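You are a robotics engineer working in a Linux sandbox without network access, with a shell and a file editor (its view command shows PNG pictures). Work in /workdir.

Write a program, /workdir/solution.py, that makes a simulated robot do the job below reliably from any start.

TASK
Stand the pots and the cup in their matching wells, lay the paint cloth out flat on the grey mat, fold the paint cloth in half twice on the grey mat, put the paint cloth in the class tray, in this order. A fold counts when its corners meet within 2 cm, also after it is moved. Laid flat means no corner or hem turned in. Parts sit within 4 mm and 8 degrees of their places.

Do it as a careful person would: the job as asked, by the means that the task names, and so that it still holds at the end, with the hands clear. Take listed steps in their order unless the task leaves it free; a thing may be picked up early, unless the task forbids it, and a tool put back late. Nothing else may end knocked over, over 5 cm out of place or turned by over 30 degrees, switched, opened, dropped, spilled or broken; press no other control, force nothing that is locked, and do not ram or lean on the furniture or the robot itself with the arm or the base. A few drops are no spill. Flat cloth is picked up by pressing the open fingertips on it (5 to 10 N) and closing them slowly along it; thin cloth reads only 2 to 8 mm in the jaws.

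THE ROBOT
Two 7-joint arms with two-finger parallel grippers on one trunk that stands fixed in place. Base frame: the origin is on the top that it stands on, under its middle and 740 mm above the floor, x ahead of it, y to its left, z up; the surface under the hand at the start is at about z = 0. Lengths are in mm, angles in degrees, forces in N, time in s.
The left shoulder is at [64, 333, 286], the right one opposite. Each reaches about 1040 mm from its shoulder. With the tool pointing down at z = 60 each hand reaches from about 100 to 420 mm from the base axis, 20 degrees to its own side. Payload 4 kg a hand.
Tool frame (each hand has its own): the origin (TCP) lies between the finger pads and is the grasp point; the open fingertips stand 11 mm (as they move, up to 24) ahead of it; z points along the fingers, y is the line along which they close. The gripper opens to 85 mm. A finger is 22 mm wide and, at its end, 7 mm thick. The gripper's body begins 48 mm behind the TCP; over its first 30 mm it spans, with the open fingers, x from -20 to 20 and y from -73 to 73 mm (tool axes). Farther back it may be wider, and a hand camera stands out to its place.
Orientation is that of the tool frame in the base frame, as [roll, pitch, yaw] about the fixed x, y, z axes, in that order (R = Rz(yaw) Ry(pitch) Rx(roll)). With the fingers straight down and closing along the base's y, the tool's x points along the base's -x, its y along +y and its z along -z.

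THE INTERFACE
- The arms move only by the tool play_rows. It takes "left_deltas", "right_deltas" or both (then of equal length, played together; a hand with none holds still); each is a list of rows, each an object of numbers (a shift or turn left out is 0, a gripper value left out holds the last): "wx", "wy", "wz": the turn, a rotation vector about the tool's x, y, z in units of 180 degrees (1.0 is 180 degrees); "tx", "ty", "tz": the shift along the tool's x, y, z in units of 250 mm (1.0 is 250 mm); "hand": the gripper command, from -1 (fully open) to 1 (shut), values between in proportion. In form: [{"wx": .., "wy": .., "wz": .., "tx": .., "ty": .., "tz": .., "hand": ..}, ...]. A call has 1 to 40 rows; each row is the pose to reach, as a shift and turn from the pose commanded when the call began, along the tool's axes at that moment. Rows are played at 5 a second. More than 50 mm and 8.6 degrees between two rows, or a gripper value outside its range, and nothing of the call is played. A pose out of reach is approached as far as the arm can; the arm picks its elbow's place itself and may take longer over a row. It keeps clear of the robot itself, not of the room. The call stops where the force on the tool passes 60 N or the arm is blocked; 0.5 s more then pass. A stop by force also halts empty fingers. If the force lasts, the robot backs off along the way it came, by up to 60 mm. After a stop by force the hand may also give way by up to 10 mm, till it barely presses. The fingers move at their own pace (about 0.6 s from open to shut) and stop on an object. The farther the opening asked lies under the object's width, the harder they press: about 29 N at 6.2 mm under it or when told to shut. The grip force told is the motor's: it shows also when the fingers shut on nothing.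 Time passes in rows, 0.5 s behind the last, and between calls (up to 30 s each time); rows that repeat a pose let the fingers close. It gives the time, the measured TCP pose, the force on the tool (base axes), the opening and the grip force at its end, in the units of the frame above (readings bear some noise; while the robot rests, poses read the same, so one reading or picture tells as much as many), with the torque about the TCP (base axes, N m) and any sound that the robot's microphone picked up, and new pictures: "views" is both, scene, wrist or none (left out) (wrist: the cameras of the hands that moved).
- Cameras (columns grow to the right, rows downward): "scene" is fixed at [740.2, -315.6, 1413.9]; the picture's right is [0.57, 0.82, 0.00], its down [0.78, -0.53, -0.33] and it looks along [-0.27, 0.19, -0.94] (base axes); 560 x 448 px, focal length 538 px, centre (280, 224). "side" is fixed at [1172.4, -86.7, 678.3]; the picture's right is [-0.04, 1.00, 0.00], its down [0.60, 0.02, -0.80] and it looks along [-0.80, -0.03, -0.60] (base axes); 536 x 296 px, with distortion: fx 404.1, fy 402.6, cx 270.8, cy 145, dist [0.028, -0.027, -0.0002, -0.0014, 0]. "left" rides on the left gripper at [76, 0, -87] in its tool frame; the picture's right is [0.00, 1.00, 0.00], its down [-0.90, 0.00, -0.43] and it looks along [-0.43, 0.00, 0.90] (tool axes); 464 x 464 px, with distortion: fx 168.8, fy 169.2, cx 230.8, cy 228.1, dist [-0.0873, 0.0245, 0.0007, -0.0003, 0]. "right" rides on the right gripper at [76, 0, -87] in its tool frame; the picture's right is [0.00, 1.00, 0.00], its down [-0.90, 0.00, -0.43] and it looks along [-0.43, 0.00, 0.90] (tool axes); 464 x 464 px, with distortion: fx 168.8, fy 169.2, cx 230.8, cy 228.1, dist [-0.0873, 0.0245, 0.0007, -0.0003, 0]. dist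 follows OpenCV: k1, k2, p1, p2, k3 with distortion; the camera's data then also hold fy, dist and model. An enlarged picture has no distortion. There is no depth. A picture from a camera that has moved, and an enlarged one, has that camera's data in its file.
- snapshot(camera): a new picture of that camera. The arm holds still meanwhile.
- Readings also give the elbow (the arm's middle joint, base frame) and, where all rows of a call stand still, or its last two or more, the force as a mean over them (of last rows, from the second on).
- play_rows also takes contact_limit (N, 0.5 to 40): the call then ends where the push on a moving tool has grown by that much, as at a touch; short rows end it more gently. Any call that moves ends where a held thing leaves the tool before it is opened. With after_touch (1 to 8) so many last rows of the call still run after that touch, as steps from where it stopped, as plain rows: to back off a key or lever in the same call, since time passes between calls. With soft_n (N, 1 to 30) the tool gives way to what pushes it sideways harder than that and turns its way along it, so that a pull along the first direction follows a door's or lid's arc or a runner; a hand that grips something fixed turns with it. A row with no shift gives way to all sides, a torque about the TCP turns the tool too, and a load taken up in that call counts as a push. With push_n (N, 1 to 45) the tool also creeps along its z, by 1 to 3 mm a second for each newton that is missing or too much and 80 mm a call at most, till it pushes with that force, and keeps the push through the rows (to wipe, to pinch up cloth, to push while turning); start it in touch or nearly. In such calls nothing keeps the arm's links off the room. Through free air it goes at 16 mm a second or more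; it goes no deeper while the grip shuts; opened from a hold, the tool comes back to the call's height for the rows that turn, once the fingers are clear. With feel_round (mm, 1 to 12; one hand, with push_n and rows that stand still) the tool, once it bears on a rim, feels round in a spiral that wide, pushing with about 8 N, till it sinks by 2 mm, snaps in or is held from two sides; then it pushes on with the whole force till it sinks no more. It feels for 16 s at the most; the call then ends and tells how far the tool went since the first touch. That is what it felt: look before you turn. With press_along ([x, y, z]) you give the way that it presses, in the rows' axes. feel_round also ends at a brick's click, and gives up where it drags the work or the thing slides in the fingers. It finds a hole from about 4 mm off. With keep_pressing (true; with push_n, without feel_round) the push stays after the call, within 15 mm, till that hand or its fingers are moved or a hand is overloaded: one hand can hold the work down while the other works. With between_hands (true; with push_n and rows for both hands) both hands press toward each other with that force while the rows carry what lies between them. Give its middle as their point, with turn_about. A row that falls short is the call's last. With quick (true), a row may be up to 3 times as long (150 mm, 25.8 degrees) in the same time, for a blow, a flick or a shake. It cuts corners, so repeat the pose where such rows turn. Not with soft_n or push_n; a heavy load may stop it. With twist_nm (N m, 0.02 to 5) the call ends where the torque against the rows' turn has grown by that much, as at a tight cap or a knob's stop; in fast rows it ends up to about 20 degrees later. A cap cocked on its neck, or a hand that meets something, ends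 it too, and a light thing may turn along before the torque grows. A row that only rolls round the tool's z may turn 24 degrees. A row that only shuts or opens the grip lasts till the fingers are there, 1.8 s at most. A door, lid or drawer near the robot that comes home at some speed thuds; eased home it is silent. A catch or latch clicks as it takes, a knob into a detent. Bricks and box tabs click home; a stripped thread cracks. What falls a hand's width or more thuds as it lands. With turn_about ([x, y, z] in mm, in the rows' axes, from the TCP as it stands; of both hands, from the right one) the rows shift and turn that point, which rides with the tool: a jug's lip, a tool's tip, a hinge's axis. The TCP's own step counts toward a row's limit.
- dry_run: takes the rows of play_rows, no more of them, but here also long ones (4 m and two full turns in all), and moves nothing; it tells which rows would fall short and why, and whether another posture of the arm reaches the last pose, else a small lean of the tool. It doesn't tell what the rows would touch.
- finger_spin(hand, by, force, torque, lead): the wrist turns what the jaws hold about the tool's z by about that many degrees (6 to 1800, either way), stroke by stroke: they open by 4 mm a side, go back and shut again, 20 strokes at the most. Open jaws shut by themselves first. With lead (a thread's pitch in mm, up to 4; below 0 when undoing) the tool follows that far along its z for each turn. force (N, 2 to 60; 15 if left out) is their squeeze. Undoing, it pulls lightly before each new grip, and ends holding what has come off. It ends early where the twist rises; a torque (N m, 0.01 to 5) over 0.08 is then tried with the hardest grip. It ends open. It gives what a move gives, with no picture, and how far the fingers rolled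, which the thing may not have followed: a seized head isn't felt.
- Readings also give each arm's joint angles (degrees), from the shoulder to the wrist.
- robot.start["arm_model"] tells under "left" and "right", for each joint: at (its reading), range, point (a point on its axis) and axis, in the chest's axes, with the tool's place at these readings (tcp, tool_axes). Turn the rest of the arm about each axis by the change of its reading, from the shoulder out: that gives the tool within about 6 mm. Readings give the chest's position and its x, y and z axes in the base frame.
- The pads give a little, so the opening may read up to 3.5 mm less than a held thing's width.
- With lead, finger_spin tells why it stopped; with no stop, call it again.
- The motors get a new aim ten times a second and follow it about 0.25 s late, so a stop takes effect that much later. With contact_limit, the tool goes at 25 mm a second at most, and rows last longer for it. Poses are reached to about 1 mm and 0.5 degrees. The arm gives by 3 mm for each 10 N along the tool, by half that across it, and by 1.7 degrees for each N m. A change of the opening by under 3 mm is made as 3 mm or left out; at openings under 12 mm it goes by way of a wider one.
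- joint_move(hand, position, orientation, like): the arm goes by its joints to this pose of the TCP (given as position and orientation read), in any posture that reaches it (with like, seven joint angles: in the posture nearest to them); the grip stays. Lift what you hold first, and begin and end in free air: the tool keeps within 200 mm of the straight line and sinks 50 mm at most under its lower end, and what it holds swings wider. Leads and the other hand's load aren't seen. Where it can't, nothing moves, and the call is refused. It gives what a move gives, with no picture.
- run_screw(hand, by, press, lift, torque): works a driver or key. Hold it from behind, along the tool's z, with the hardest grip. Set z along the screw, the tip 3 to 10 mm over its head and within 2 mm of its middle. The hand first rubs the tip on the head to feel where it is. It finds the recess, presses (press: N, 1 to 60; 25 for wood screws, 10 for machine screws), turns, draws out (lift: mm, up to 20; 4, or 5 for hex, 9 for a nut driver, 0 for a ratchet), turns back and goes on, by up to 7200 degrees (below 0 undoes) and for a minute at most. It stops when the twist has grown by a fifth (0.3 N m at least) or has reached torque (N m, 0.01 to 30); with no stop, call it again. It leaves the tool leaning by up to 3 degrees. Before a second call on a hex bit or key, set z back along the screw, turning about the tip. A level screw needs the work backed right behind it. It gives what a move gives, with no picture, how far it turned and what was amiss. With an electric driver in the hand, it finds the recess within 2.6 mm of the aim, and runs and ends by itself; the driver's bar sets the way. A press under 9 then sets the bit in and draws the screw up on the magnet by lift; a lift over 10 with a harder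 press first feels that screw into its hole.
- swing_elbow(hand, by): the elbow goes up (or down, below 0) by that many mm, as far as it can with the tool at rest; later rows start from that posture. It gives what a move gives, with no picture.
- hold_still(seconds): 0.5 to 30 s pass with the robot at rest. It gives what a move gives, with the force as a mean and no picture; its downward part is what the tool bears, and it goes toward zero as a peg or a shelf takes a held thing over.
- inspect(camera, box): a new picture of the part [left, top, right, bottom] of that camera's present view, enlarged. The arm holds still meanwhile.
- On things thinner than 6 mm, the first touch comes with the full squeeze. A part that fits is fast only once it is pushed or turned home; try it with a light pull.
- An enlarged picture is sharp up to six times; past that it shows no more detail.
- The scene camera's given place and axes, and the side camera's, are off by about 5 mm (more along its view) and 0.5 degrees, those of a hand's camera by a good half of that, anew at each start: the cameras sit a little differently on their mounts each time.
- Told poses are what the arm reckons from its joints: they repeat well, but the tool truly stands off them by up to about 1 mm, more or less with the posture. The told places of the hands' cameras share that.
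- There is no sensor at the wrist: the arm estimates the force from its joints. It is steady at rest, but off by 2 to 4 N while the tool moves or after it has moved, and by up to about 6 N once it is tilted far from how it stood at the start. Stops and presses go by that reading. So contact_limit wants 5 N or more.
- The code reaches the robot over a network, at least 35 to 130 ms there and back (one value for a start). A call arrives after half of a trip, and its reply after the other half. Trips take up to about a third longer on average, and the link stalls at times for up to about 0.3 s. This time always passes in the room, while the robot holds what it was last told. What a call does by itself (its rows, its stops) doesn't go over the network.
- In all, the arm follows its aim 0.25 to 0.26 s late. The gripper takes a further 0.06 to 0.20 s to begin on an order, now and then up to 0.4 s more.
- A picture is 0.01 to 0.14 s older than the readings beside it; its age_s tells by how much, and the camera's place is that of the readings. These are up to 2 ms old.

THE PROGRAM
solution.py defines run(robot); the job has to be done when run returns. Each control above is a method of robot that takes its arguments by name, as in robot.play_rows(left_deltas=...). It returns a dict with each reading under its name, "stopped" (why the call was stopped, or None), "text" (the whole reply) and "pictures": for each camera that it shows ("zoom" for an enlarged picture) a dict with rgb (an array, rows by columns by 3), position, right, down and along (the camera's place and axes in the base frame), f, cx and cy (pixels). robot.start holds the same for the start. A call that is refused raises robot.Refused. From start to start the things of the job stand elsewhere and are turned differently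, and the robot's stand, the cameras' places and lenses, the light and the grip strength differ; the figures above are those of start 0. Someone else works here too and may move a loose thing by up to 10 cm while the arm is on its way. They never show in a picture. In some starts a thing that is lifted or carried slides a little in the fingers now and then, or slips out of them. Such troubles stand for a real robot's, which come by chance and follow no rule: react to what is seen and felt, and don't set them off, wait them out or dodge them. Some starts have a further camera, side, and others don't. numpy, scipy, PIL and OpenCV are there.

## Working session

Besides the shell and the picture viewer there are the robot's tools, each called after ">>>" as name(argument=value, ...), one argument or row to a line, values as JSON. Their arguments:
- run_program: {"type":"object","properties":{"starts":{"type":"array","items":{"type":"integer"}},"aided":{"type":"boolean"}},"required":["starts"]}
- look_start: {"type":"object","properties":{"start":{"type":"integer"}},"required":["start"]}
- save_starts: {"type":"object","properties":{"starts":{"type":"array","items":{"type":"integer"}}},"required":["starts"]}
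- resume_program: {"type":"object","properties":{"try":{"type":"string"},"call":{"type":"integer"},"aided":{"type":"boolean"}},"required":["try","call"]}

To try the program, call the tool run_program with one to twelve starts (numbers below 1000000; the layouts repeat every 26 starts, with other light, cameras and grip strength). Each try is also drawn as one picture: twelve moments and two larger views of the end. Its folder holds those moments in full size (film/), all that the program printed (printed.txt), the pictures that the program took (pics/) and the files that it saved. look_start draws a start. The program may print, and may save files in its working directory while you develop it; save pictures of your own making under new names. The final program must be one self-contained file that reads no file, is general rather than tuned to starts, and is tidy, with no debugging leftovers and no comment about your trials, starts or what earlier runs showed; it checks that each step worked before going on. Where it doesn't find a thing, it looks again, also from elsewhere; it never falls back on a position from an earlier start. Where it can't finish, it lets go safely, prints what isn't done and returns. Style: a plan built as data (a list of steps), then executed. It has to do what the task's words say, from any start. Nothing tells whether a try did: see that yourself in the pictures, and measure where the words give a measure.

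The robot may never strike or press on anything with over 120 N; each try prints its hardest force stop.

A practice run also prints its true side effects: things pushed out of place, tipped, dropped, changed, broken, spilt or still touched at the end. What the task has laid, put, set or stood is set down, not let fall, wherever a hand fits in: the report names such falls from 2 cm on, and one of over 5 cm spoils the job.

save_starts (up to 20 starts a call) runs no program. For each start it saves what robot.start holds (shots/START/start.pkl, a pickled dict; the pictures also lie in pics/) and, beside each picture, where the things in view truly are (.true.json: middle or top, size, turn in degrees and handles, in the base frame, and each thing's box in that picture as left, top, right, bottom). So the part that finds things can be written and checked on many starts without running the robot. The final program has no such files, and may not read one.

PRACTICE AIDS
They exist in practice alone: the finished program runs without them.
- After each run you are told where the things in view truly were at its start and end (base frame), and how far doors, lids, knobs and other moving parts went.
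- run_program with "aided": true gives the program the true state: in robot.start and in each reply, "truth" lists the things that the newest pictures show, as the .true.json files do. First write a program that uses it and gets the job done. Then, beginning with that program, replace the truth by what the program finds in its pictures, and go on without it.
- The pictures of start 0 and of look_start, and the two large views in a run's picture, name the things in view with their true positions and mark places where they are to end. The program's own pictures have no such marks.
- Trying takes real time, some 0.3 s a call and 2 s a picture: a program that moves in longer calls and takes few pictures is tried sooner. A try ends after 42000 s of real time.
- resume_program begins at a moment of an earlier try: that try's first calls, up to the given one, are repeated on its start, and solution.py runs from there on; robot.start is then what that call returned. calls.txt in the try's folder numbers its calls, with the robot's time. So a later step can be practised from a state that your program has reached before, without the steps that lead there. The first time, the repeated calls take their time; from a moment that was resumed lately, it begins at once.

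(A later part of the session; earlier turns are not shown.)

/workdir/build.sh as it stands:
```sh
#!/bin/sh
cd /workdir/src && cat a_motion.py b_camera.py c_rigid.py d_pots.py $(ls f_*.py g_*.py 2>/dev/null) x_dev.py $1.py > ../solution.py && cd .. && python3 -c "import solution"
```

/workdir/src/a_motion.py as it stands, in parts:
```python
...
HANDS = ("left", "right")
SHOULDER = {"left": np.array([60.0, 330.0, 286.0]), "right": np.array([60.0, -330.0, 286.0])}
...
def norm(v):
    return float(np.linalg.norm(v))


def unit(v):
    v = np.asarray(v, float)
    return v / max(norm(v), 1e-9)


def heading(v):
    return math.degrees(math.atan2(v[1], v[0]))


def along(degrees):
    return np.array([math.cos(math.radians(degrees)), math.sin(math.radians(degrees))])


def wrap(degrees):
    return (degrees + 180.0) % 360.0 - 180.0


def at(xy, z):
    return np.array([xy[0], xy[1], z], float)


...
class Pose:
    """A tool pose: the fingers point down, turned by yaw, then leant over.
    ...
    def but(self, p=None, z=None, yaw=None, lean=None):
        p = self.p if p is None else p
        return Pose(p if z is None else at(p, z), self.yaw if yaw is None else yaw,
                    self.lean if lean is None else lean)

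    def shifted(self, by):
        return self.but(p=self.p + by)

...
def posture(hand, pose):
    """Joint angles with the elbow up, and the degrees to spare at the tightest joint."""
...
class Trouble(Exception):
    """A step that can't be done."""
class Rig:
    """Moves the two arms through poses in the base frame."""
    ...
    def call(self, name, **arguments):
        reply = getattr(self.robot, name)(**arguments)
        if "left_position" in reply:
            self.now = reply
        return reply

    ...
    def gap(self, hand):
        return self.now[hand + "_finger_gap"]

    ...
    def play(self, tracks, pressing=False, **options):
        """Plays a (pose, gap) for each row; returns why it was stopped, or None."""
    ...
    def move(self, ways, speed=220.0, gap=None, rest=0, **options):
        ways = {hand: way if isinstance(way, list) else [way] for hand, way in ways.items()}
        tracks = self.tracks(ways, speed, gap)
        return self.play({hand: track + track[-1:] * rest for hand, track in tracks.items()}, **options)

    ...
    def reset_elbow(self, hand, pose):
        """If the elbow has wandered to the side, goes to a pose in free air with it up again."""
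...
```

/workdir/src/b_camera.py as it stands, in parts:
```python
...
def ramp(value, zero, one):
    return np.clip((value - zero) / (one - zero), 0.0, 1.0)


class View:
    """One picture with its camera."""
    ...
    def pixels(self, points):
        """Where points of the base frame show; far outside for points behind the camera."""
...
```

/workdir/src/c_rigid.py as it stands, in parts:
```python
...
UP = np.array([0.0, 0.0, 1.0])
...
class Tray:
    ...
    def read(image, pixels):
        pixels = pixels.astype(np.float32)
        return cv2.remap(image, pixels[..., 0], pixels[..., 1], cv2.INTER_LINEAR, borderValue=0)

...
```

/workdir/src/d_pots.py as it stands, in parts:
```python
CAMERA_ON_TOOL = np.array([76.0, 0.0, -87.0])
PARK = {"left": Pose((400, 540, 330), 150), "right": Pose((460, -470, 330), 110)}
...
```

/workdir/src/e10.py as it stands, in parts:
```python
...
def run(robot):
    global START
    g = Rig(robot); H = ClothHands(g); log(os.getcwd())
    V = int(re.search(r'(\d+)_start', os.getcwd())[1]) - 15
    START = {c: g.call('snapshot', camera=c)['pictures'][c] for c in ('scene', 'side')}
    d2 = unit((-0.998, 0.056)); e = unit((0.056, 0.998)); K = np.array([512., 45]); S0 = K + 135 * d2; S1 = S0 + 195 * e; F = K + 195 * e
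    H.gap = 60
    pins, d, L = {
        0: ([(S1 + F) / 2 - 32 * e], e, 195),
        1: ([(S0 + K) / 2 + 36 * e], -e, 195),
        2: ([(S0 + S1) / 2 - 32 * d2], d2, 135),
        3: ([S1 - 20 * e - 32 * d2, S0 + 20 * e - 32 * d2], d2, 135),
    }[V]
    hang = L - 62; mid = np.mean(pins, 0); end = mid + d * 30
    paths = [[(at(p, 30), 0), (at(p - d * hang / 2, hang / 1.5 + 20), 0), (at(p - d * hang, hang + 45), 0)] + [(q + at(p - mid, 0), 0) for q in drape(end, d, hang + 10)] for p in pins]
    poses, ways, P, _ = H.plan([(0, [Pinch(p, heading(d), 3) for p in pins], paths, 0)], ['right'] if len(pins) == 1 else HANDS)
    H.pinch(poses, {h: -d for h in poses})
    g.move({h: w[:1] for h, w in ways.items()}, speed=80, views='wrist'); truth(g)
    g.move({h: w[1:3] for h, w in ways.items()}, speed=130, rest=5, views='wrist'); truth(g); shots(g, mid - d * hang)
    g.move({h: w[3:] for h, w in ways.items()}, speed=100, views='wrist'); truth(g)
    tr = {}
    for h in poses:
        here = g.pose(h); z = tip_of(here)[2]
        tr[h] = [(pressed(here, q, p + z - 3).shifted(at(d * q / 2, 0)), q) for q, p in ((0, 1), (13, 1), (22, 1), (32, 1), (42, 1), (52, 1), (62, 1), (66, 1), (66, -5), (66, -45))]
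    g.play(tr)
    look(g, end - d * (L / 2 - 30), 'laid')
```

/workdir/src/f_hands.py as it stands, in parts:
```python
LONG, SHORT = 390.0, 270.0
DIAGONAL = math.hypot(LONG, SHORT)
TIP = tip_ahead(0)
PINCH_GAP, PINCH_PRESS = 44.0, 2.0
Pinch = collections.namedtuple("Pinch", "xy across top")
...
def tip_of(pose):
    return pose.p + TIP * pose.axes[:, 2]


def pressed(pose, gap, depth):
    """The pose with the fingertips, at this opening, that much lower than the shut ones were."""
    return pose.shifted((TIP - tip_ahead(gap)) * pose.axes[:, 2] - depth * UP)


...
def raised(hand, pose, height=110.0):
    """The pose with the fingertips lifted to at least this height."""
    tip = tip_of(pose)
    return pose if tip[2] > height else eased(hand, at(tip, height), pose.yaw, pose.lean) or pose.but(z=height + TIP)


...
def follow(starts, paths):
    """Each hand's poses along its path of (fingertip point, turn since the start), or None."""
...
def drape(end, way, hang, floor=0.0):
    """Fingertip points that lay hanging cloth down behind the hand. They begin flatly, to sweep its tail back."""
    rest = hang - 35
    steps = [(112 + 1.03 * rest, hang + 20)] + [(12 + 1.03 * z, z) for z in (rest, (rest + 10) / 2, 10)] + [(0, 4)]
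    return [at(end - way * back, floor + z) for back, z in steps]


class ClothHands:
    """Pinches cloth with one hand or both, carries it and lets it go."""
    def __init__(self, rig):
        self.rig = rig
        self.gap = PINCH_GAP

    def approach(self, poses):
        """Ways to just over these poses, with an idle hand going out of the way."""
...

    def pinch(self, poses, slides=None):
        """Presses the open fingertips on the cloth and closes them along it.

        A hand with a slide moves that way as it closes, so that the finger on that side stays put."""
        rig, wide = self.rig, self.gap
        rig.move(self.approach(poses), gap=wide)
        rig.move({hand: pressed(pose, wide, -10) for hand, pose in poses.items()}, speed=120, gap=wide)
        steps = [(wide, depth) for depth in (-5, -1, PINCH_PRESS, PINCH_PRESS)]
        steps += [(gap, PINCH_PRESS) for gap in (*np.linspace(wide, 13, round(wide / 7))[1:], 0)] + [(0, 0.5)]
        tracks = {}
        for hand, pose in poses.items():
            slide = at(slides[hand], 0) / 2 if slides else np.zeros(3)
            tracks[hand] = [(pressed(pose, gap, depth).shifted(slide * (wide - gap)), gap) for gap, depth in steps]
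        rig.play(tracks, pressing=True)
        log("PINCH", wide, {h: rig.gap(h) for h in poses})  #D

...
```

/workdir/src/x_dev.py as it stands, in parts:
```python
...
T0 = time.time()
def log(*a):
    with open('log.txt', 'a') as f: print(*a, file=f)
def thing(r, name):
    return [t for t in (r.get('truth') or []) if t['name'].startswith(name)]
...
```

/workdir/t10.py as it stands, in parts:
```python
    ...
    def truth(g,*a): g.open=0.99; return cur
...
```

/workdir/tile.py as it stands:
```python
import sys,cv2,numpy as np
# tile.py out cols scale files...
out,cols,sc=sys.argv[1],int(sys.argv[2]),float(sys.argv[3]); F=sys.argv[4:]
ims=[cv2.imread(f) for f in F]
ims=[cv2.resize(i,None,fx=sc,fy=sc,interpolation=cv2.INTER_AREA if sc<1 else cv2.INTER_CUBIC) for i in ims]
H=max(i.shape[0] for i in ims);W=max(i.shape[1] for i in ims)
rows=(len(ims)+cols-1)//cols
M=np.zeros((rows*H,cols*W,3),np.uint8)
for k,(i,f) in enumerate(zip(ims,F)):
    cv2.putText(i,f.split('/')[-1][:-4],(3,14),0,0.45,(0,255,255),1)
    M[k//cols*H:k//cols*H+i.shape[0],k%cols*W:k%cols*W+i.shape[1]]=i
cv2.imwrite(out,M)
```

View /workdir/v/a.png

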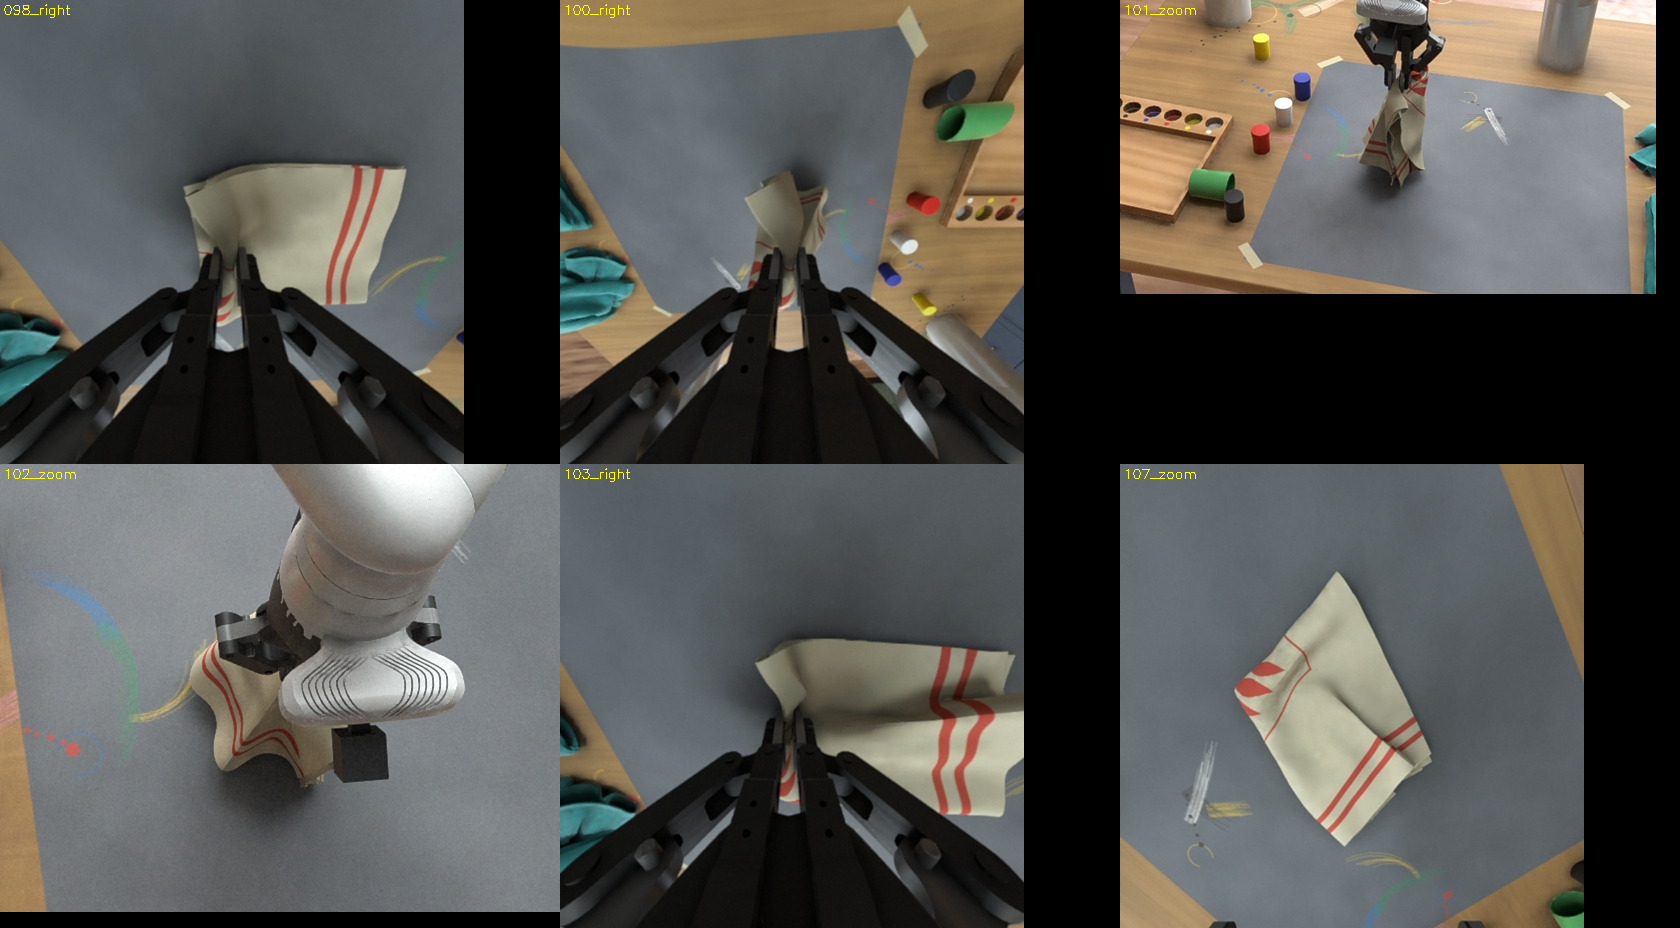

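```bash
cd /workdir; python3 - <<'E'
s=open('src/e10.py').read()
s=s.replace("""        2: ([(S0 + S1) / 2 - 32 * d2], d2, 135),
        3: ([S1 - 20 * e - 32 * d2, S0 + 20 * e - 32 * d2], d2, 135),""","""        2: ([S1 - 24 * e - 32 * d2, S0 + 24 * e - 32 * d2], d2, 135),
        3: ([F - 24 * e + 34 * d2, K + 34 * e + 34 * d2], -d2, 135),""")
open('src/e10.py','w').write(s)
E
./build.sh e10
```

```text
(no output)
```

>>> resume_program(
  try="014_start8",
  call=66,
  aided=true,
)

```text
start 8: the program ran to its end; ended at 207 s after 14 calls; force stops 0; side effects: none; picture: runs/016_start8/film.png
truly, at the start (base frame, mm): white class paint pot middle [358.0, -126.0, 22.0], turned -65.0 degrees; yellow class paint pot middle [181.0, -221.0, 22.0], turned -147.0 degrees; red class paint pot middle [432.0, -144.0, 22.0], turned -127.0 degrees; blue class paint pot middle [281.0, -115.0, 22.0], turned 45.0 degrees; black class paint pot middle [583.0, -137.0, 22.0], turned 12.0 degrees; green rinsing cup middle [520.0, -132.0, 30.0], turned -80.0 degrees; paint cloth middle [249.0, -365.0, 23.0], its own corners [[258.0, -368.0, 1.0], [164.0, -434.0, 4.0], [336.0, -397.0, 1.0], [287.0, -205.0, 1.0]], 27% lying open; grey mat top [410.0, 170.0, 0.0], turned -90.0 degrees; class tray top [522.0, -312.0, 6.0], turned -90.0 degrees; class tray middle [495.0, -312.0, 10.0], turned -90.0 degrees
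truly, at the end (base frame, mm): white class paint pot middle [358.0, -126.0, 22.0], turned -65.0 degrees; yellow class paint pot middle [181.0, -221.0, 22.0], turned -147.0 degrees; red class paint pot middle [432.0, -144.0, 22.0], turned -127.0 degrees; blue class paint pot middle [281.0, -115.0, 22.0], turned 45.0 degrees; black class paint pot middle [584.0, -138.0, 22.0], turned 13.0 degrees; green rinsing cup middle [547.0, -187.0, 21.0], turned -7.0 degrees; paint cloth middle [449.0, 135.0, 14.0], its own corners [[428.0, 48.0, 1.0], [430.0, 113.0, 26.0], [502.0, 18.0, 1.0], [436.0, 58.0, 1.0]], 23% lying open; grey mat top [410.0, 170.0, 0.0], turned -90.0 degrees; class tray top [520.0, -340.0, 6.0], turned -93.0 degrees; teal t-shirt middle [275.0, 563.0, 31.0], its own corners (two of the hem, then the upper outer ends) [[197.0, 556.0, 1.0], [269.0, 566.0, 1.0], [325.0, 462.0, 1.0], [221.0, 638.0, 1.0]], the middle of its top edge [359.0, 539.0, 5.0], 20% lying open; folded teal t-shirt middle [531.0, 555.0, 31.0], turned -89.0 degrees; folded teal t-shirt middle [530.0, 547.0, 10.0], turned -91.0 degrees
```

>>> resume_program(
  try="014_start8",
  call=66,
  aided=true,
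)

```text
start 8: the program ran to its end; ended at 209 s after 14 calls; force stops 0; side effects: none; picture: runs/017_start8/film.png
truly, at the start (base frame, mm): white class paint pot middle [358.0, -126.0, 22.0], turned -65.0 degrees; yellow class paint pot middle [181.0, -221.0, 22.0], turned -147.0 degrees; red class paint pot middle [432.0, -144.0, 22.0], turned -127.0 degrees; blue class paint pot middle [281.0, -115.0, 22.0], turned 45.0 degrees; black class paint pot middle [583.0, -137.0, 22.0], turned 12.0 degrees; green rinsing cup middle [520.0, -132.0, 30.0], turned -80.0 degrees; paint cloth middle [249.0, -365.0, 23.0], its own corners [[258.0, -368.0, 1.0], [164.0, -434.0, 4.0], [336.0, -397.0, 1.0], [287.0, -205.0, 1.0]], 27% lying open; grey mat top [410.0, 170.0, 0.0], turned -90.0 degrees; class tray top [522.0, -312.0, 6.0], turned -90.0 degrees; class tray middle [495.0, -312.0, 10.0], turned -90.0 degrees
truly, at the end (base frame, mm): white class paint pot middle [358.0, -126.0, 22.0], turned -65.0 degrees; yellow class paint pot middle [181.0, -221.0, 22.0], turned -147.0 degrees; red class paint pot middle [432.0, -144.0, 22.0], turned -127.0 degrees; blue class paint pot middle [281.0, -115.0, 22.0], turned 45.0 degrees; black class paint pot middle [584.0, -138.0, 22.0], turned 13.0 degrees; green rinsing cup middle [547.0, -187.0, 21.0], turned -7.0 degrees; paint cloth middle [407.0, 139.0, 7.0], its own corners [[460.0, 41.0, 2.0], [456.0, 42.0, 1.0], [441.0, 33.0, 6.0], [461.0, 41.0, 4.0]], 22% lying open; grey mat top [410.0, 170.0, 0.0], turned -90.0 degrees; class tray top [520.0, -340.0, 6.0], turned -93.0 degrees; teal t-shirt middle [275.0, 563.0, 31.0], its own corners (two of the hem, then the upper outer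 ends) [[197.0, 556.0, 1.0], [269.0, 566.0, 1.0], [325.0, 462.0, 1.0], [221.0, 638.0, 1.0]], the middle of its top edge [359.0, 539.0, 5.0], 20% lying open; folded teal t-shirt middle [531.0, 555.0, 31.0], turned -89.0 degrees; folded teal t-shirt middle [530.0, 547.0, 10.0], turned -91.0 degrees
```

>>> resume_program(
  try="014_start8",
  call=66,
  aided=true,
)

```text
start 8: the program ran to its end; ended at 210 s after 14 calls; force stops 0; side effects: none; picture: runs/018_start8/film.png
truly, at the start (base frame, mm): white class paint pot middle [358.0, -126.0, 22.0], turned -65.0 degrees; yellow class paint pot middle [181.0, -221.0, 22.0], turned -147.0 degrees; red class paint pot middle [432.0, -144.0, 22.0], turned -127.0 degrees; blue class paint pot middle [281.0, -115.0, 22.0], turned 45.0 degrees; black class paint pot middle [583.0, -137.0, 22.0], turned 12.0 degrees; green rinsing cup middle [520.0, -132.0, 30.0], turned -80.0 degrees; paint cloth middle [249.0, -365.0, 23.0], its own corners [[258.0, -368.0, 1.0], [164.0, -434.0, 4.0], [336.0, -397.0, 1.0], [287.0, -205.0, 1.0]], 27% lying open; grey mat top [410.0, 170.0, 0.0], turned -90.0 degrees; class tray top [522.0, -312.0, 6.0], turned -90.0 degrees; class tray middle [495.0, -312.0, 10.0], turned -90.0 degrees
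truly, at the end (base frame, mm): white class paint pot middle [358.0, -126.0, 22.0], turned -65.0 degrees; yellow class paint pot middle [181.0, -221.0, 22.0], turned -147.0 degrees; red class paint pot middle [432.0, -144.0, 22.0], turned -127.0 degrees; blue class paint pot middle [281.0, -115.0, 22.0], turned 45.0 degrees; black class paint pot middle [584.0, -138.0, 22.0], turned 13.0 degrees; green rinsing cup middle [547.0, -187.0, 21.0], turned -7.0 degrees; paint cloth middle [505.0, 134.0, 7.0], its own corners [[546.0, 41.0, 1.0], [532.0, 52.0, 1.0], [561.0, 39.0, 8.0], [550.0, 43.0, 1.0]], 23% lying open; grey mat top [410.0, 170.0, 0.0], turned -90.0 degrees; class tray top [520.0, -340.0, 6.0], turned -93.0 degrees; teal t-shirt middle [275.0, 563.0, 31.0], its own corners (two of the hem, then the upper outer ends) [[197.0, 556.0, 1.0], [269.0, 566.0, 1.0], [325.0, 462.0, 1.0], [221.0, 638.0, 1.0]], the middle of its top edge [359.0, 539.0, 5.0], 20% lying open; folded teal t-shirt middle [531.0, 555.0, 31.0], turned -89.0 degrees; folded teal t-shirt middle [530.0, 547.0, 10.0], turned -91.0 degrees
```

```bash
cd /workdir; cat > ex.sh <<'E'
#!/bin/bash
# short log of experiment runs
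for r in "$@"; do for d in runs/${r}_start*; do echo "== $d"; grep -E 'PINCH|TRUE|MISM|left the|Error|SPAN|NOTE' $d/log.txt | sed -E "s/.*'top_z': ([0-9.]+).*own_corners': (\[\[.*\]\]).*open': ([0-9.]+).*/  top \1 \2 \3/; s/\.0//g; s/, /,/g" | cut -c1-170; done; done
E
chmod +x ex.sh; ./ex.sh 016 017 018; python3 tile.py v/a.png 6 0.62 $(for r in 016 017 018; do ls runs/${r}_start8/pics/*.png | grep -E 'right|zoom' | tail -7 | sed 6d; done)
```

```text
== runs/016_start8
PINCH 60 {'right': 12}
  top 58 [[512,55,1],[499,39,1],[506,66,33],[513,58,6]] 0.23
  top 203 [[465,69,7],[487,112,29],[507,190,178],[465,74,4]] 0.16
  top 84 [[429,49,0],[432,110,25],[491,21,9],[437,59,0]] 0.2
  top 73 [[428,48,1],[430,113,26],[502,18,1],[436,58,1]] 0.23
MISMATCH 119
== runs/017_start8
PINCH 60 {'left': 8.3,'right': 8.3}
  top 54 [[483,41,3],[472,37,1],[466,34,1],[483,40,4]] 0.18
  top 141 [[478,56,29],[461,62,33],[497,38,48],[497,51,33]] 08
  top 31 [[464,42,2],[460,43,1],[444,35,5],[464,42,4]] 0.19
  top 29 [[460,41,2],[456,42,1],[441,33,6],[461,41,4]] 0.22
MISMATCH 22
== runs/018_start8
PINCH 60 {'left': 10.4,'right': 8}
  top 55 [[480,46,20],[484,53,18],[486,44,27],[481,47,19]] 0.15
  top 142 [[407,51,109],[411,57,106],[413,48,116],[408,52,107]] 07
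  top 36 [[510,46,1],[513,52,0],[516,44,7],[511,46,1]] 0.17
  top 30 [[546,41,1],[532,52,1],[561,39,8],[550,43,1]] 0.23
MISMATCH 32
```

View /workdir/v/a.png

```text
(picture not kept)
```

```bash
cd /workdir
grep -A1 'LOOK pass[12]' runs/014_start0/log.txt runs/014_start8/log.txt | grep -o "top_z.*" ; python3 - <<'E'
s=open('/workdir/src/f_hands.py').read()
a=s.index('    def pinch(self'); 
s=s[:a]+'''    def pinch(self, poses, wide, slides=None):
        """Presses the open fingertips on the cloth and closes them along it.

        A hand with a slide moves that way as it closes, so that the finger on that side stays put."""
        rig = self.rig
        rig.move(self.approach(poses), gap=wide)
        rig.move({hand: pressed(pose, wide, -10) for hand, pose in poses.items()}, speed=120, gap=wide)
        steps = [(wide, depth) for depth in (-5, -1, PINCH_PRESS, PINCH_PRESS)]
        steps += [(gap, PINCH_PRESS) for gap in (*np.linspace(wide, 13, round(wide / 7))[1:], 0)] + [(0, 0.5)]
        tracks = {}
        for hand, pose in poses.items():
            slide = at(slides[hand], 0) / 2 if slides else np.zeros(3)
            tracks[hand] = [(pressed(pose, gap, depth).shifted(slide * (wide - gap)), gap) for gap, depth in steps]
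        rig.play(tracks, pressing=True)
        log("PINCH", wide, {h: rig.gap(h) for h in poses})  #D

    def holding(self, hands):
        return all(self.rig.gap(hand) > 0.35 for hand in hands)

    def stretch(self, limit):
        """Moves the hands apart till the cloth between them is taut; returns their distance."""
        rig = self.rig
        here = {hand: rig.pose(hand) for hand in HANDS}
        between = tip_of(here["left"]) - tip_of(here["right"])
        step = unit(between) * (limit - norm(between)) / 2
        rig.move({"left": here["left"].shifted(step), "right": here["right"].shifted(-step)}, speed=25, contact_limit=6)
        return norm(tip_of(rig.pose("left")) - tip_of(rig.pose("right")))

    def spread(self, outward, slack=0.0):
        """Opens the fingers along the table while each hand moves outward, which draws its pleat flat."""
        steps = [(0, -4, -2), (0, -6, 1.2)] + [(gap, (gap - 13) / 2 + slack * (gap - 13) / 39, 1.2) for gap in (13, 22, 32, 42, 52)]
        steps += [(52, 27 + slack, 1.2), (52, 34 + slack, 1.2), (52, 34 + slack, -6), (52, 34 + slack, -40)]
        tracks = {}
        for hand, way in outward.items():
            here = self.rig.pose(hand)
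            axes = here.axes
            tracks[hand] = [(pressed(here, gap, depth + tip_of(here)[2] - 11 * abs(axes[2, 0]) - gap / 2 * abs(axes[2, 1]))
                             .shifted(at(way * out, 0)), gap) for gap, out, depth in steps]
        self.rig.play(tracks)

    def release(self, hands, forward=(0.0, 0.0), wide=45):
        """Opens the fingers and tips the pleat over to the front."""
        here = {hand: self.rig.pose(hand) for hand in hands}
        moves = [(0, 0, 20), (0, 1, wide), (0, 2, wide), (8, 8, wide), (14, 25, wide), (14, 60, wide)]
        self.rig.play({hand: [(pose.shifted(at(np.multiply(forward, away), up)), gap) for away, up, gap in moves]
                       for hand, pose in here.items()})
'''
s=s.replace("        self.gap = PINCH_GAP\n","").replace("PINCH_GAP, PINCH_PRESS = 44.0, 2.0","PINCH_GAP, PINCH_PRESS = 50.0, 2.0")
s=s.replace('''steps = [(112 + 1.03 * rest, hang + 20)] + [(12 + 1.03 * z, z) for z in (rest, (rest + 10) / 2, 10)] + [(0, 4)]''','''steps = [(112 + 1.03 * rest, hang + 20)] + [(12 + 1.03 * z, z) for z in (rest, (rest + 30) / 2, 30, 10)] + [(0, 4)]''')
open('/workdir/src/f_hands.py','w').write(s)
E
cat > src/e11.py <<'E'
import os, re
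def look(g, xy, tag, height=450):
    yaw = heading(np.asarray(xy[:2]) - SHOULDER['right'][:2]) + 180
    for lean in range(0, -41, -5):
        pose = Pose((0, 0, 0), yaw, lean * along(yaw + 180)); pose = pose.but(p=at(xy, height) - pose.axes @ CAMERA_ON_TOOL)
        if posture('right', pose)[1] > 9: break
    here = {h: g.pose(h) for h in HANDS}
    g.move({h: [raised(h, here[h]), goal] for h, goal in (('left', PARK['left'].but(yaw=180)), ('right', pose))}, gap=85, rest=1, views='wrist')
    log('LOOK', tag, g.now['t'])
    C, m = truth(g)
    g.call('inspect', camera='right', box=[102, 10, 362, 270])
    if time.time() - T0 > 3600: raise Trouble('time')
    for h in HANDS:
        if abs(g.now[h + '_joint angles'][2]) > 40: g.reset_elbow(h, g.pose(h))
    return C[:, :2], m

def one_hand(g, H, mat, corner, inward):
    choices = []
    for dev, pull in itertools.product((0, -25, 25), (0, 110, 220, 330)):
      for way, ex in ((90, 170), (90, 120), (-90, 210), (0, 190), (45, 180), (135, 180)):
        d = along(way); end = np.array([440, mat[1]]) + d * ex
        xy = corner + 54 * along(inward + dev / 2); q = xy + 25 * along(inward + dev)
        t = wrap(way + 180 - inward - dev); step = pull * unit(mat - q)
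        choices.append((abs(dev) * 0.3 + 0.1 * abs(t) + (way != 90) * 20 + (ex == 120) * 8 + pull * 0.03, [Pinch(xy, inward + dev, 0)],
                        [[(at(q, 40), 0), (at(q + step / 3, 220), 0), (at(q + step, 445), t / 2)] + [(p, t) for p in drape(end, d, 410)]], way))
    poses, ways, P, way = H.plan(choices, ['right']) or H.plan(choices, ['left'])
    H.pinch(poses, 50, {h: along(p.across) for h, p in P.items()})
    g.move({h: w[:4] for h, w in ways.items()}, rest=3); g.move({h: w[4:] for h, w in ways.items()}, speed=150)
    H.spread({h: along(way) for h in poses})

def two_hand(g, H, mat, pinches, body, guess, slack, gap):
    a, b = pinches[0].xy, pinches[1].xy
    if a[1] < b[1]: pinches = pinches[::-1]; a, b = b, a
    y0 = np.clip(0, mat[1] - 50, mat[1] + 50)
    turn = wrap(90 - heading(a - b)); span = min(norm(a - b) - gap, guess[0])
    turns = [wrap(-90 - pinches[0].across), wrap(90 - pinches[1].across)]
    ways_ = [0, 180] if body is None else [180 if along(heading(body) + turn)[0] > 0 else 0]
    choices = []
    for way in ways_:
        d = along(way); end = np.array([425, y0]) + d * (guess[1] / 2 - 6); mid = drape(end, d, guess[1])
        paths = []
        for p, s, t in zip(pinches, (1, -1), turns):
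            q = p.xy + gap / 2 * along(p.across); o = np.array([0, s * span / 2, 0])
            paths.append([(at(q, 35), 0), (at((q + (mid[0] + o)[:2]) / 2, guess[1] * 0.85), t / 2), (mid[0] + o + 40 * UP, t)] + [(m + (0, s * guess[0] / 2, 0), t) for m in mid])
        choices.append((0, pinches, paths, way))
    plan = H.plan(choices)
    if not plan: log('NOPLAN'); return False
    poses, ways, P, way = plan
    H.pinch(poses, gap, {h: along(p.across) for h, p in P.items()})
    g.move({h: w[:1] for h, w in ways.items()}, speed=100)
    if not H.holding(HANDS):
        log('MISSED'); g.move({h: g.pose(h).shifted(-28 * UP) for h in HANDS}); H.release(HANDS); return False
    g.move({h: w[1:3] for h, w in ways.items()}, speed=170, rest=1)
    span = H.stretch(guess[0] + 60); log('SPAN', span, guess)
    g.call('snapshot', camera='scene'); truth(g)
    span -= 8; d = along(way); end = np.array([425, y0]) + d * (guess[1] / 2 - 6)
    ways = follow({h: g.pose(h) for h in HANDS}, [[(p + (0, s * (span / 2 - slack * ramp(p[2], 30, 4)), 0), 0) for p in drape(end, d, guess[1])] for s in (1, -1)])
    g.move(ways, speed=140, rest=1, views='wrist'); truth(g)
    H.spread({'left': along(90), 'right': along(-90)}, slack)
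    return True

def hem_pinches(a, b, inside, inset):
    e = unit(b - a); n = np.array([-e[1], e[0]]); n *= np.sign(n @ (inside[:2] - a))
    return [Pinch(a + e * inset + n * 13, heading(e), 0), Pinch(b - e * inset + n * 13, heading(-e), 0)], n

def midfold(g, H, a, b, across, half, centres, insets, top, gap, dirs=(1, -1)):
    e = unit(b - a); P = [Pinch(a + e * insets[0], heading(across), top), Pinch(b - e * insets[1], heading(across), top)]
    mid = (a + b) / 2; choices = []; hang = half - gap / 2
    for s in dirs:
      for centre in centres:
        d = across * s; end = centre + d * (half / 2 - 20)
        choices.append((0, P, [[(at(p.xy, 30), 0), (at(p.xy, hang + 25), 0)] + [(q + at(p.xy - mid, 0), 0) for q in drape(end, d, hang)] for p in P], d))
    poses, ways, P, d = H.plan(choices)
    H.pinch(poses, gap)
    g.move({h: w[:1] for h, w in ways.items()}, speed=80, views='wrist'); truth(g)
    g.move({h: w[1:3] for h, w in ways.items()}, speed=140, rest=3, views='wrist'); truth(g)
    g.move({h: w[3:] for h, w in ways.items()}, speed=110, views='wrist'); truth(g)
    return d, {h: w[-1] for h, w in ways.items()}

def worst(C):
    return max(abs(norm(C[i] - C[j]) - L) for i, j, L in ((0, 1, LONG), (2, 3, LONG), (1, 2, SHORT), (0, 3, SHORT), (0, 2, DIAGONAL), (1, 3, DIAGONAL)))

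def run(robot):
    g = Rig(robot); H = ClothHands(g); log(os.getcwd())
    S = int(re.search(r'start(\d+)', os.getcwd())[1])
    mat = np.array(thing(robot.start, 'grey mat')[0]['top'])[:2]
    try:
        C, m = truth(g); C = C[:, :2]
        g.reset_elbow('left', PARK['left']); g.reset_elbow('right', PARK['right'].but(yaw=170))
        one_hand(g, H, mat, C[3], heading(m[:2] - C[3]))
        for _ in range(2):
            C, m = look(g, (430, mat[1] - 10), 'kite')
            i, j = max(((1, 3), (0, 2)), key=lambda p: norm(C[p[0]] - C[p[1]])); d = unit(C[i] - C[j])
            if two_hand(g, H, mat, [Pinch(C[j] + 54 * d, heading(d), 0), Pinch(C[i] - 54 * d, heading(-d), 0)], None, (320, 215), 8, 50): break
        last = None; slack = (14, 4)[S % 2]; inset, gap = ((46, 48), (42, 42))[S // 2 % 2]
        for k in range(5):
            C, m = look(g, (430, mat[1] - 30), 'pass%d' % k)
            log('NOTE worst', round(worst(C)), slack, inset)
            if g.open >= 0.96 and worst(C) < 15: break
            if k == 4: raise Trouble('not flat')
            i, j = min([(0, 1), (2, 3)], key=lambda p: -norm(C[p[0]] - C[p[1]]) + 100 * (p == last)); log('NOTE hold', i, j)
            P, n = hem_pinches(C[i], C[j], m, inset)
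            if two_hand(g, H, mat, P, n, (390 - 2 * inset - gap, 255), slack, gap): last = (i, j)
        u = unit(C[0] + C[3] - C[1] - C[2]); m = C.mean(0); gap = (58, 52)[S // 4 % 2]
        cs = [np.array([425, y]) for y in (mat[1] - 140, mat[1] - 80, mat[1] - 20)]
        d, ends = midfold(g, H, (C[0] + C[1]) / 2, (C[2] + C[3]) / 2, u, 195, cs, (14, 14), 0, gap)
        H.release(HANDS, d); ends = [tip_of(p)[:2] for p in ends.values()]
        C, m = look(g, np.mean(ends, 0) - d * 75, 'fold1', 350)
        log('MISMATCH1', round(norm(C[0] - C[1])), round(norm(C[2] - C[3])))
        v = unit(C[2] + C[3] - C[0] - C[1]); a = C.mean(0); n = np.array([-v[1], v[0]]); b = a + n * np.sign(n @ d) * 192
        d2, held = midfold(g, H, a, b, v * -np.sign(v[0]), 135, [np.array([x, (a + b)[1] / 2]) for x in (400, 440)], (30, 20), 1, gap, (1,))
        H.release(HANDS, wide=44)
        g.move({h: p.shifted(60 * UP) for h, p in held.items()}, rest=8, views='wrist'); C, m = truth(g)
        log('MISMATCH2', round(max(norm(p - q) for p in C for q in C)))
        px = View(robot.start['pictures']['scene']).pixels(m); l, t = int(np.clip(px[0] - 60, 0, 440)), int(np.clip(px[1] - 60, 0, 328))
        g.call('inspect', camera='scene', box=[l, t, l + 120, t + 120])
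        tray = np.array(thing(g.call('snapshot', camera='scene'), 'class tray')[-1].get('centre') or at(mat + (85, -482), 0))[:2]
        tips = {h: tip_of(p) for h, p in held.items()}; half = norm(tips['left'] - tips['right']) / 2
        turn = wrap(180 - heading(d2)); hang = 135 - gap / 2; paths = []
        for h, s in (('left', 1), ('right', -1)):
            q = tips[h][:2]; far = tray + (137, s * half); ridge = tray + (100 - hang, s * half)
            paths.append([(at(q, 30), 0), (at(q - d2 * hang * 0.6, hang * 0.8), 0), (at(q - d2 * hang, hang + 45), 0), (at((far[0], q[1] - 60), hang + 45), turn), (at(far, hang + 45), turn),
                          (at(far, hang + 10), turn), (at(far - (35, 0), hang + 8), turn), (at(ridge + (25, 0), 30), turn), (at(ridge, 11), turn)])
        ways = follow(held, paths)
        g.move({h: pressed(p, 48, 0).shifted(at(d2 * 4, 0)) for h, p in held.items()}, speed=80, gap=48)
        g.play({h: [(pressed(p, q, 2 if q else 1).shifted(at(d2 * q / 12, 0)), q) for q in (48, 48, 41, 34, 27, 20, 13, 0)] for h, p in held.items()}, pressing=True)
        log('PINCH regrip', {h: g.gap(h) for h in HANDS})
        g.move({h: w[:1] for h, w in ways.items()}, speed=80, views='wrist'); truth(g)
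        g.move({h: w[1:5] for h, w in ways.items()}, speed=130, rest=2, views='wrist'); truth(g)
        g.move({h: w[5:] for h, w in ways.items()}, speed=80, views='wrist'); truth(g)
        H.release(HANDS, along(180) * 0.5, 30)
        C, m = look(g, tray + (27, 0), 'tray', 300)
        log('MISMATCH3', round(max(norm(p - q) for p in C for q in C)))
    except Exception as e:
        import traceback; log(traceback.format_exc())
E
./build.sh e11; cat fake.py | head -70; cat t10.py
```

```text
top_z': 12.0, 'own_corners': [[306.0, 254.0, 12.0], [303.0, -135.0, 1.0], [578.0, -127.0, 1.0], [578.0, 256.0, 1.0]], 'lies_open': 1.0}
top_z': 9.0, 'own_corners': [[294.0, 266.0, 8.0], [294.0, -125.0, 1.0], [570.0, -123.0, 4.0], [550.0, 252.0, 1.0]], 'lies_open': 1.0}
top_z': 35.0, 'own_corners': [[306.0, 313.0, 3.0], [351.0, -58.0, 10.0], [494.0, -93.0, 1.0], [576.0, 289.0, 4.0]], 'lies_open': 0.85}
top_z': 14.0, 'own_corners': [[321.0, 333.0, 1.0], [294.0, -59.0, 5.0], [567.0, -76.0, 1.0], [587.0, 314.0, 5.0]], 'lies_open': 0.99}
"""kinematic stand-in for the robot (no physics)"""
import numpy as np, dev, copy
from scipy.spatial.transform import Rotation as Ro
class Fake:
    class Refused(Exception): pass
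    def __init__(s, i, S):
        s.S=S; s.start=dev.shot(i); s.st={k:v for k,v in s.start.items() if k not in('pictures','arm_model')}; s.st['stopped']=None; s.st['text']=''
        s.yaw={h:S.Rig(s).pose(h).yaw for h in S.HANDS}; s.worst=99
    def _set(s,h,p,R):
        S=s.S; s.st[h+'_position']=[round(float(v),2) for v in p]; s.st[h+'_orientation']=list(Ro.from_matrix(R).as_euler('xyz',degrees=True))
        up=-R[:,2]; pose=S.Pose(p,0,S.unit(up[:2])*np.degrees(np.arccos(min(up[2],1)))); y=S.heading((pose.axes@S.FINGERS_DOWN).T@-R[:,0])
        s.yaw[h]+=S.wrap(y-s.yaw[h]); j,sp=S.posture(h,pose.but(yaw=s.yaw[h]))
        if sp<0: print('   !! out of reach',h,np.round(p),round(s.yaw[h]),pose.lean.round(),round(sp),None if j is None else np.round(j))
        if j: s.st[h+'_joint angles']=j
    def play_rows(s,**k):
        for h in s.S.HANDS:
            rows=k.get(h+'_deltas')
            if not rows: continue
            p=np.array(s.st[h+'_position']); R=Ro.from_euler('xyz',s.st[h+'_orientation'],degrees=True).as_matrix(); lp,lR=p,R
            for r in rows:
                q=p+R@np.array([r['tx'],r['ty'],r['tz']])*250; Q=R@Ro.from_rotvec(np.array([r['wx'],r['wy'],r['wz']])*np.pi).as_matrix()
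                if np.linalg.norm(q-lp)>50.01 or np.degrees(Ro.from_matrix(lR.T@Q).magnitude())>8.61: print('   !! row too long',np.linalg.norm(q-lp),np.degrees(Ro.from_matrix(lR.T@Q).magnitude()))
                s._set(h,q,Q); lp,lR=q,Q
                if 'hand' in r: s.st[h+'_finger_gap']=max((1-r['hand'])*42.5,2.0)
            n=len(rows)
        s.st['t']=round(s.st['t']+n*0.2+0.6,1)
        return dict(s.st)
    def joint_move(s,hand,position,orientation,like):
        s.yaw[hand]=s.S.wound(hand,s.S.Pose(position,orientation[2]+180)).yaw
        s._set(hand,np.array(position),Ro.from_euler('xyz',orientation,degrees=True).as_matrix()); return dict(s.st)
    def dry_run(s,**k): return {'text':'ok'}
    def inspect(s,**k): return {}
    def snapshot(s,**k): return {}
import sys; sys.path.insert(0,'/workdir')
import solution as S, numpy as np, dev, time, os, fake
for i in (0,10,22,2,23,25,16):
    os.makedirs(f'/tmp/x_start{i}',exist_ok=True); os.chdir(f'/tmp/x_start{i}')
    R=fake.Fake(i,S); T=dev.true(i); mat=np.array(T['grey']['top'])[:2]; R.start['truth']=[T['grey']]
    y0=np.clip(0,mat[1]-50,mat[1]+50); y=mat[1]
    def rect(cx,cy,a,b): return [(cx-a,cy+b),(cx-a,cy-b),(cx+a,cy-b),(cx+a,cy+b)]
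    states={'kite':[(480,y-30),(440,y-230),(400,y-150),(440,y+240)],'pass0':[(550,y0+80),(330,y0-237),(550,y0-80),(330,y0+237)],
      'pass1':rect(435,y0,135,195),'pass2':rect(435,y0,135,195),'fold1':[(300,y+10),(300,y+10),(570,y+10),(570,y+10)],'fold2':[(500,y+10)]*4,'tray':[(0,0)]*4}
    cur=[np.array(T['paint']['own_corners']),np.array(T['paint']['centre'])]
    def log(*a):
        if a[0]=='LOOK':
            C=np.array(states[a[1]],float); cur[:]=[np.c_[C,np.zeros(4)],np.r_[C.mean(0),0]]
        if not str(a[0]).startswith(('     .','   dry','       !','PINCH','SPAN','MISM','LOOK')): print(*a)
    def truth(g,*a): g.open=0.99; return cur
    S.log=log; S.truth=truth
    print('=====',i,mat); t=time.time(); S.run(R); print(time.time()-t)
```

```bash
cd /workdir; sed -i "s/R.start\['truth'\]=\[T\['grey'\]\]/R.start['truth']=[T['grey']]; R.snapshot=lambda **k:{'truth':[T['tray']]}/" t10.py; python3 t10.py 2>&1 | cut -c1-200 | head -120
```

```text
===== 0 [410. 120.]
/tmp/x_start0
  plan 32 90 {'right': (171, [18.0, -3.0])}
  plan 5 0 {'left': (180, [-0.0, -0.0]), 'right': (180, [-0.0, 0.0])}
NOTE worst 314 14 46
NOTE hold 0 1
  plan 8 0 {'left': (145, [-0.0, 0.0]), 'right': (145, [-0.0, 0.0])}
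NOTE worst 0 14 46
  plan 30 [-0. -1.] {'right': (360, [0.0, 0.0]), 'left': (180, [-0.0, 0.0])}
  plan 94 [-1. -0.] {'left': (270, [-0.0, 12.0]), 'right': (90, [0.0, -12.0])}
1.7511606216430664
===== 10 [360. 220.]
/tmp/x_start10
  plan 85 90 {'right': (165, [23.0, -6.0])}
  plan 4 0 {'left': (180, [-0.0, -0.0]), 'right': (180, [-0.0, 0.0])}
NOTE worst 314 14 42
NOTE hold 0 1
  plan 8 0 {'left': (145, [-0.0, 0.0]), 'right': (145, [-0.0, 0.0])}
NOTE worst 0 14 42
  plan 27 [0. 1.] {'right': (360, [0.0, 0.0]), 'left': (180, [-0.0, 0.0])}
  plan 103 [-1. -0.] {'right': (90, [0.0, -12.0]), 'left': (270, [-0.0, 12.0])}
1.7409412860870361
===== 22 [360.  20.]
/tmp/x_start22
  plan 29 90 {'right': (169, [24.0, -5.0])}
  plan 2 180 {'left': (180, [-0.0, -0.0]), 'right': (180, [-0.0, 0.0])}
NOTE worst 314 14 42
NOTE hold 0 1
  plan 13 0 {'left': (145, [-0.0, 0.0]), 'right': (145, [-0.0, 0.0])}
NOTE worst 0 14 42
  plan 31 [-0. -1.] {'right': (360, [0.0, 0.0]), 'left': (180, [-0.0, 0.0])}
  plan 95 [-1. -0.] {'left': (270, [-0.0, 12.0]), 'right': (90, [0.0, -12.0])}
1.6364076137542725
===== 2 [410. 220.]
/tmp/x_start2
   !! out of reach right [ 432. -330.  318.] 360 [-0.  0.] -5 [ -0.   9.   0.  95.   0.  76. 180.]
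  plan 80 90 {'right': (175, [12.0, -1.0])}
  plan 4 0 {'left': (180, [-0.0, -0.0]), 'right': (180, [-0.0, 0.0])}
NOTE worst 314 14 42
NOTE hold 0 1
  plan 8 0 {'left': (145, [-0.0, 0.0]), 'right': (145, [-0.0, 0.0])}
NOTE worst 0 14 42
  plan 27 [0. 1.] {'right': (360, [0.0, 0.0]), 'left': (180, [-0.0, 0.0])}
  plan 103 [-1. -0.] {'right': (90, [0.0, -12.0]), 'left': (270, [-0.0, 12.0])}
1.7843053340911865
===== 23 [410.  70.]
/tmp/x_start23
  plan 18 90 {'right': (163, [11.0, -4.0])}
  plan 2 180 {'left': (180, [-0.0, -0.0]), 'right': (180, [-0.0, 0.0])}
NOTE worst 314 4 42
NOTE hold 0 1
  plan 12 0 {'left': (145, [-0.0, 0.0]), 'right': (145, [-0.0, 0.0])}
NOTE worst 0 4 42
  plan 29 [-0. -1.] {'right': (360, [0.0, 0.0]), 'left': (180, [-0.0, 0.0])}
  plan 94 [-1. -0.] {'left': (270, [-0.0, 12.0]), 'right': (90, [0.0, -12.0])}
1.7292869091033936
===== 25 [360. 120.]
/tmp/x_start25
  plan 45 90 {'right': (187, [24.0, 3.0])}
  plan 5 0 {'left': (180, [-0.0, -0.0]), 'right': (180, [-0.0, 0.0])}
NOTE worst 314 4 46
NOTE hold 0 1
  plan 8 0 {'left': (145, [-0.0, 0.0]), 'right': (145, [-0.0, 0.0])}
NOTE worst 0 4 46
  plan 30 [-0. -1.] {'right': (360, [0.0, 0.0]), 'left': (180, [-0.0, 0.0])}
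  plan 94 [-1. -0.] {'left': (270, [-0.0, 12.0]), 'right': (90, [0.0, -12.0])}
1.8373618125915527
===== 16 [410. 170.]
/tmp/x_start16
  plan 32 90 {'right': (174, [12.0, -1.0])}
  plan 4 0 {'left': (180, [-0.0, -0.0]), 'right': (180, [-0.0, 0.0])}
NOTE worst 314 14 46
NOTE hold 0 1
  plan 7 0 {'left': (145, [-0.0, 0.0]), 'right': (145, [-0.0, 0.0])}
NOTE worst 0 14 46
  plan 29 [0. 1.] {'right': (360, [0.0, 0.0]), 'left': (180, [-0.0, 0.0])}
  plan 101 [-1. -0.] {'right': (90, [0.0, -12.0]), 'left': (270, [-0.0, 12.0])}
Traceback (most recent call last):
  File "/workdir/solution.py", line 1384, in run
    g.move({h: w[:1] for h, w in ways.items()}, speed=80, views='wrist'); truth(g)
                                 ^^^^^^^^^^
AttributeError: 'NoneType' object has no attribute 'items'

1.87485671043396
```

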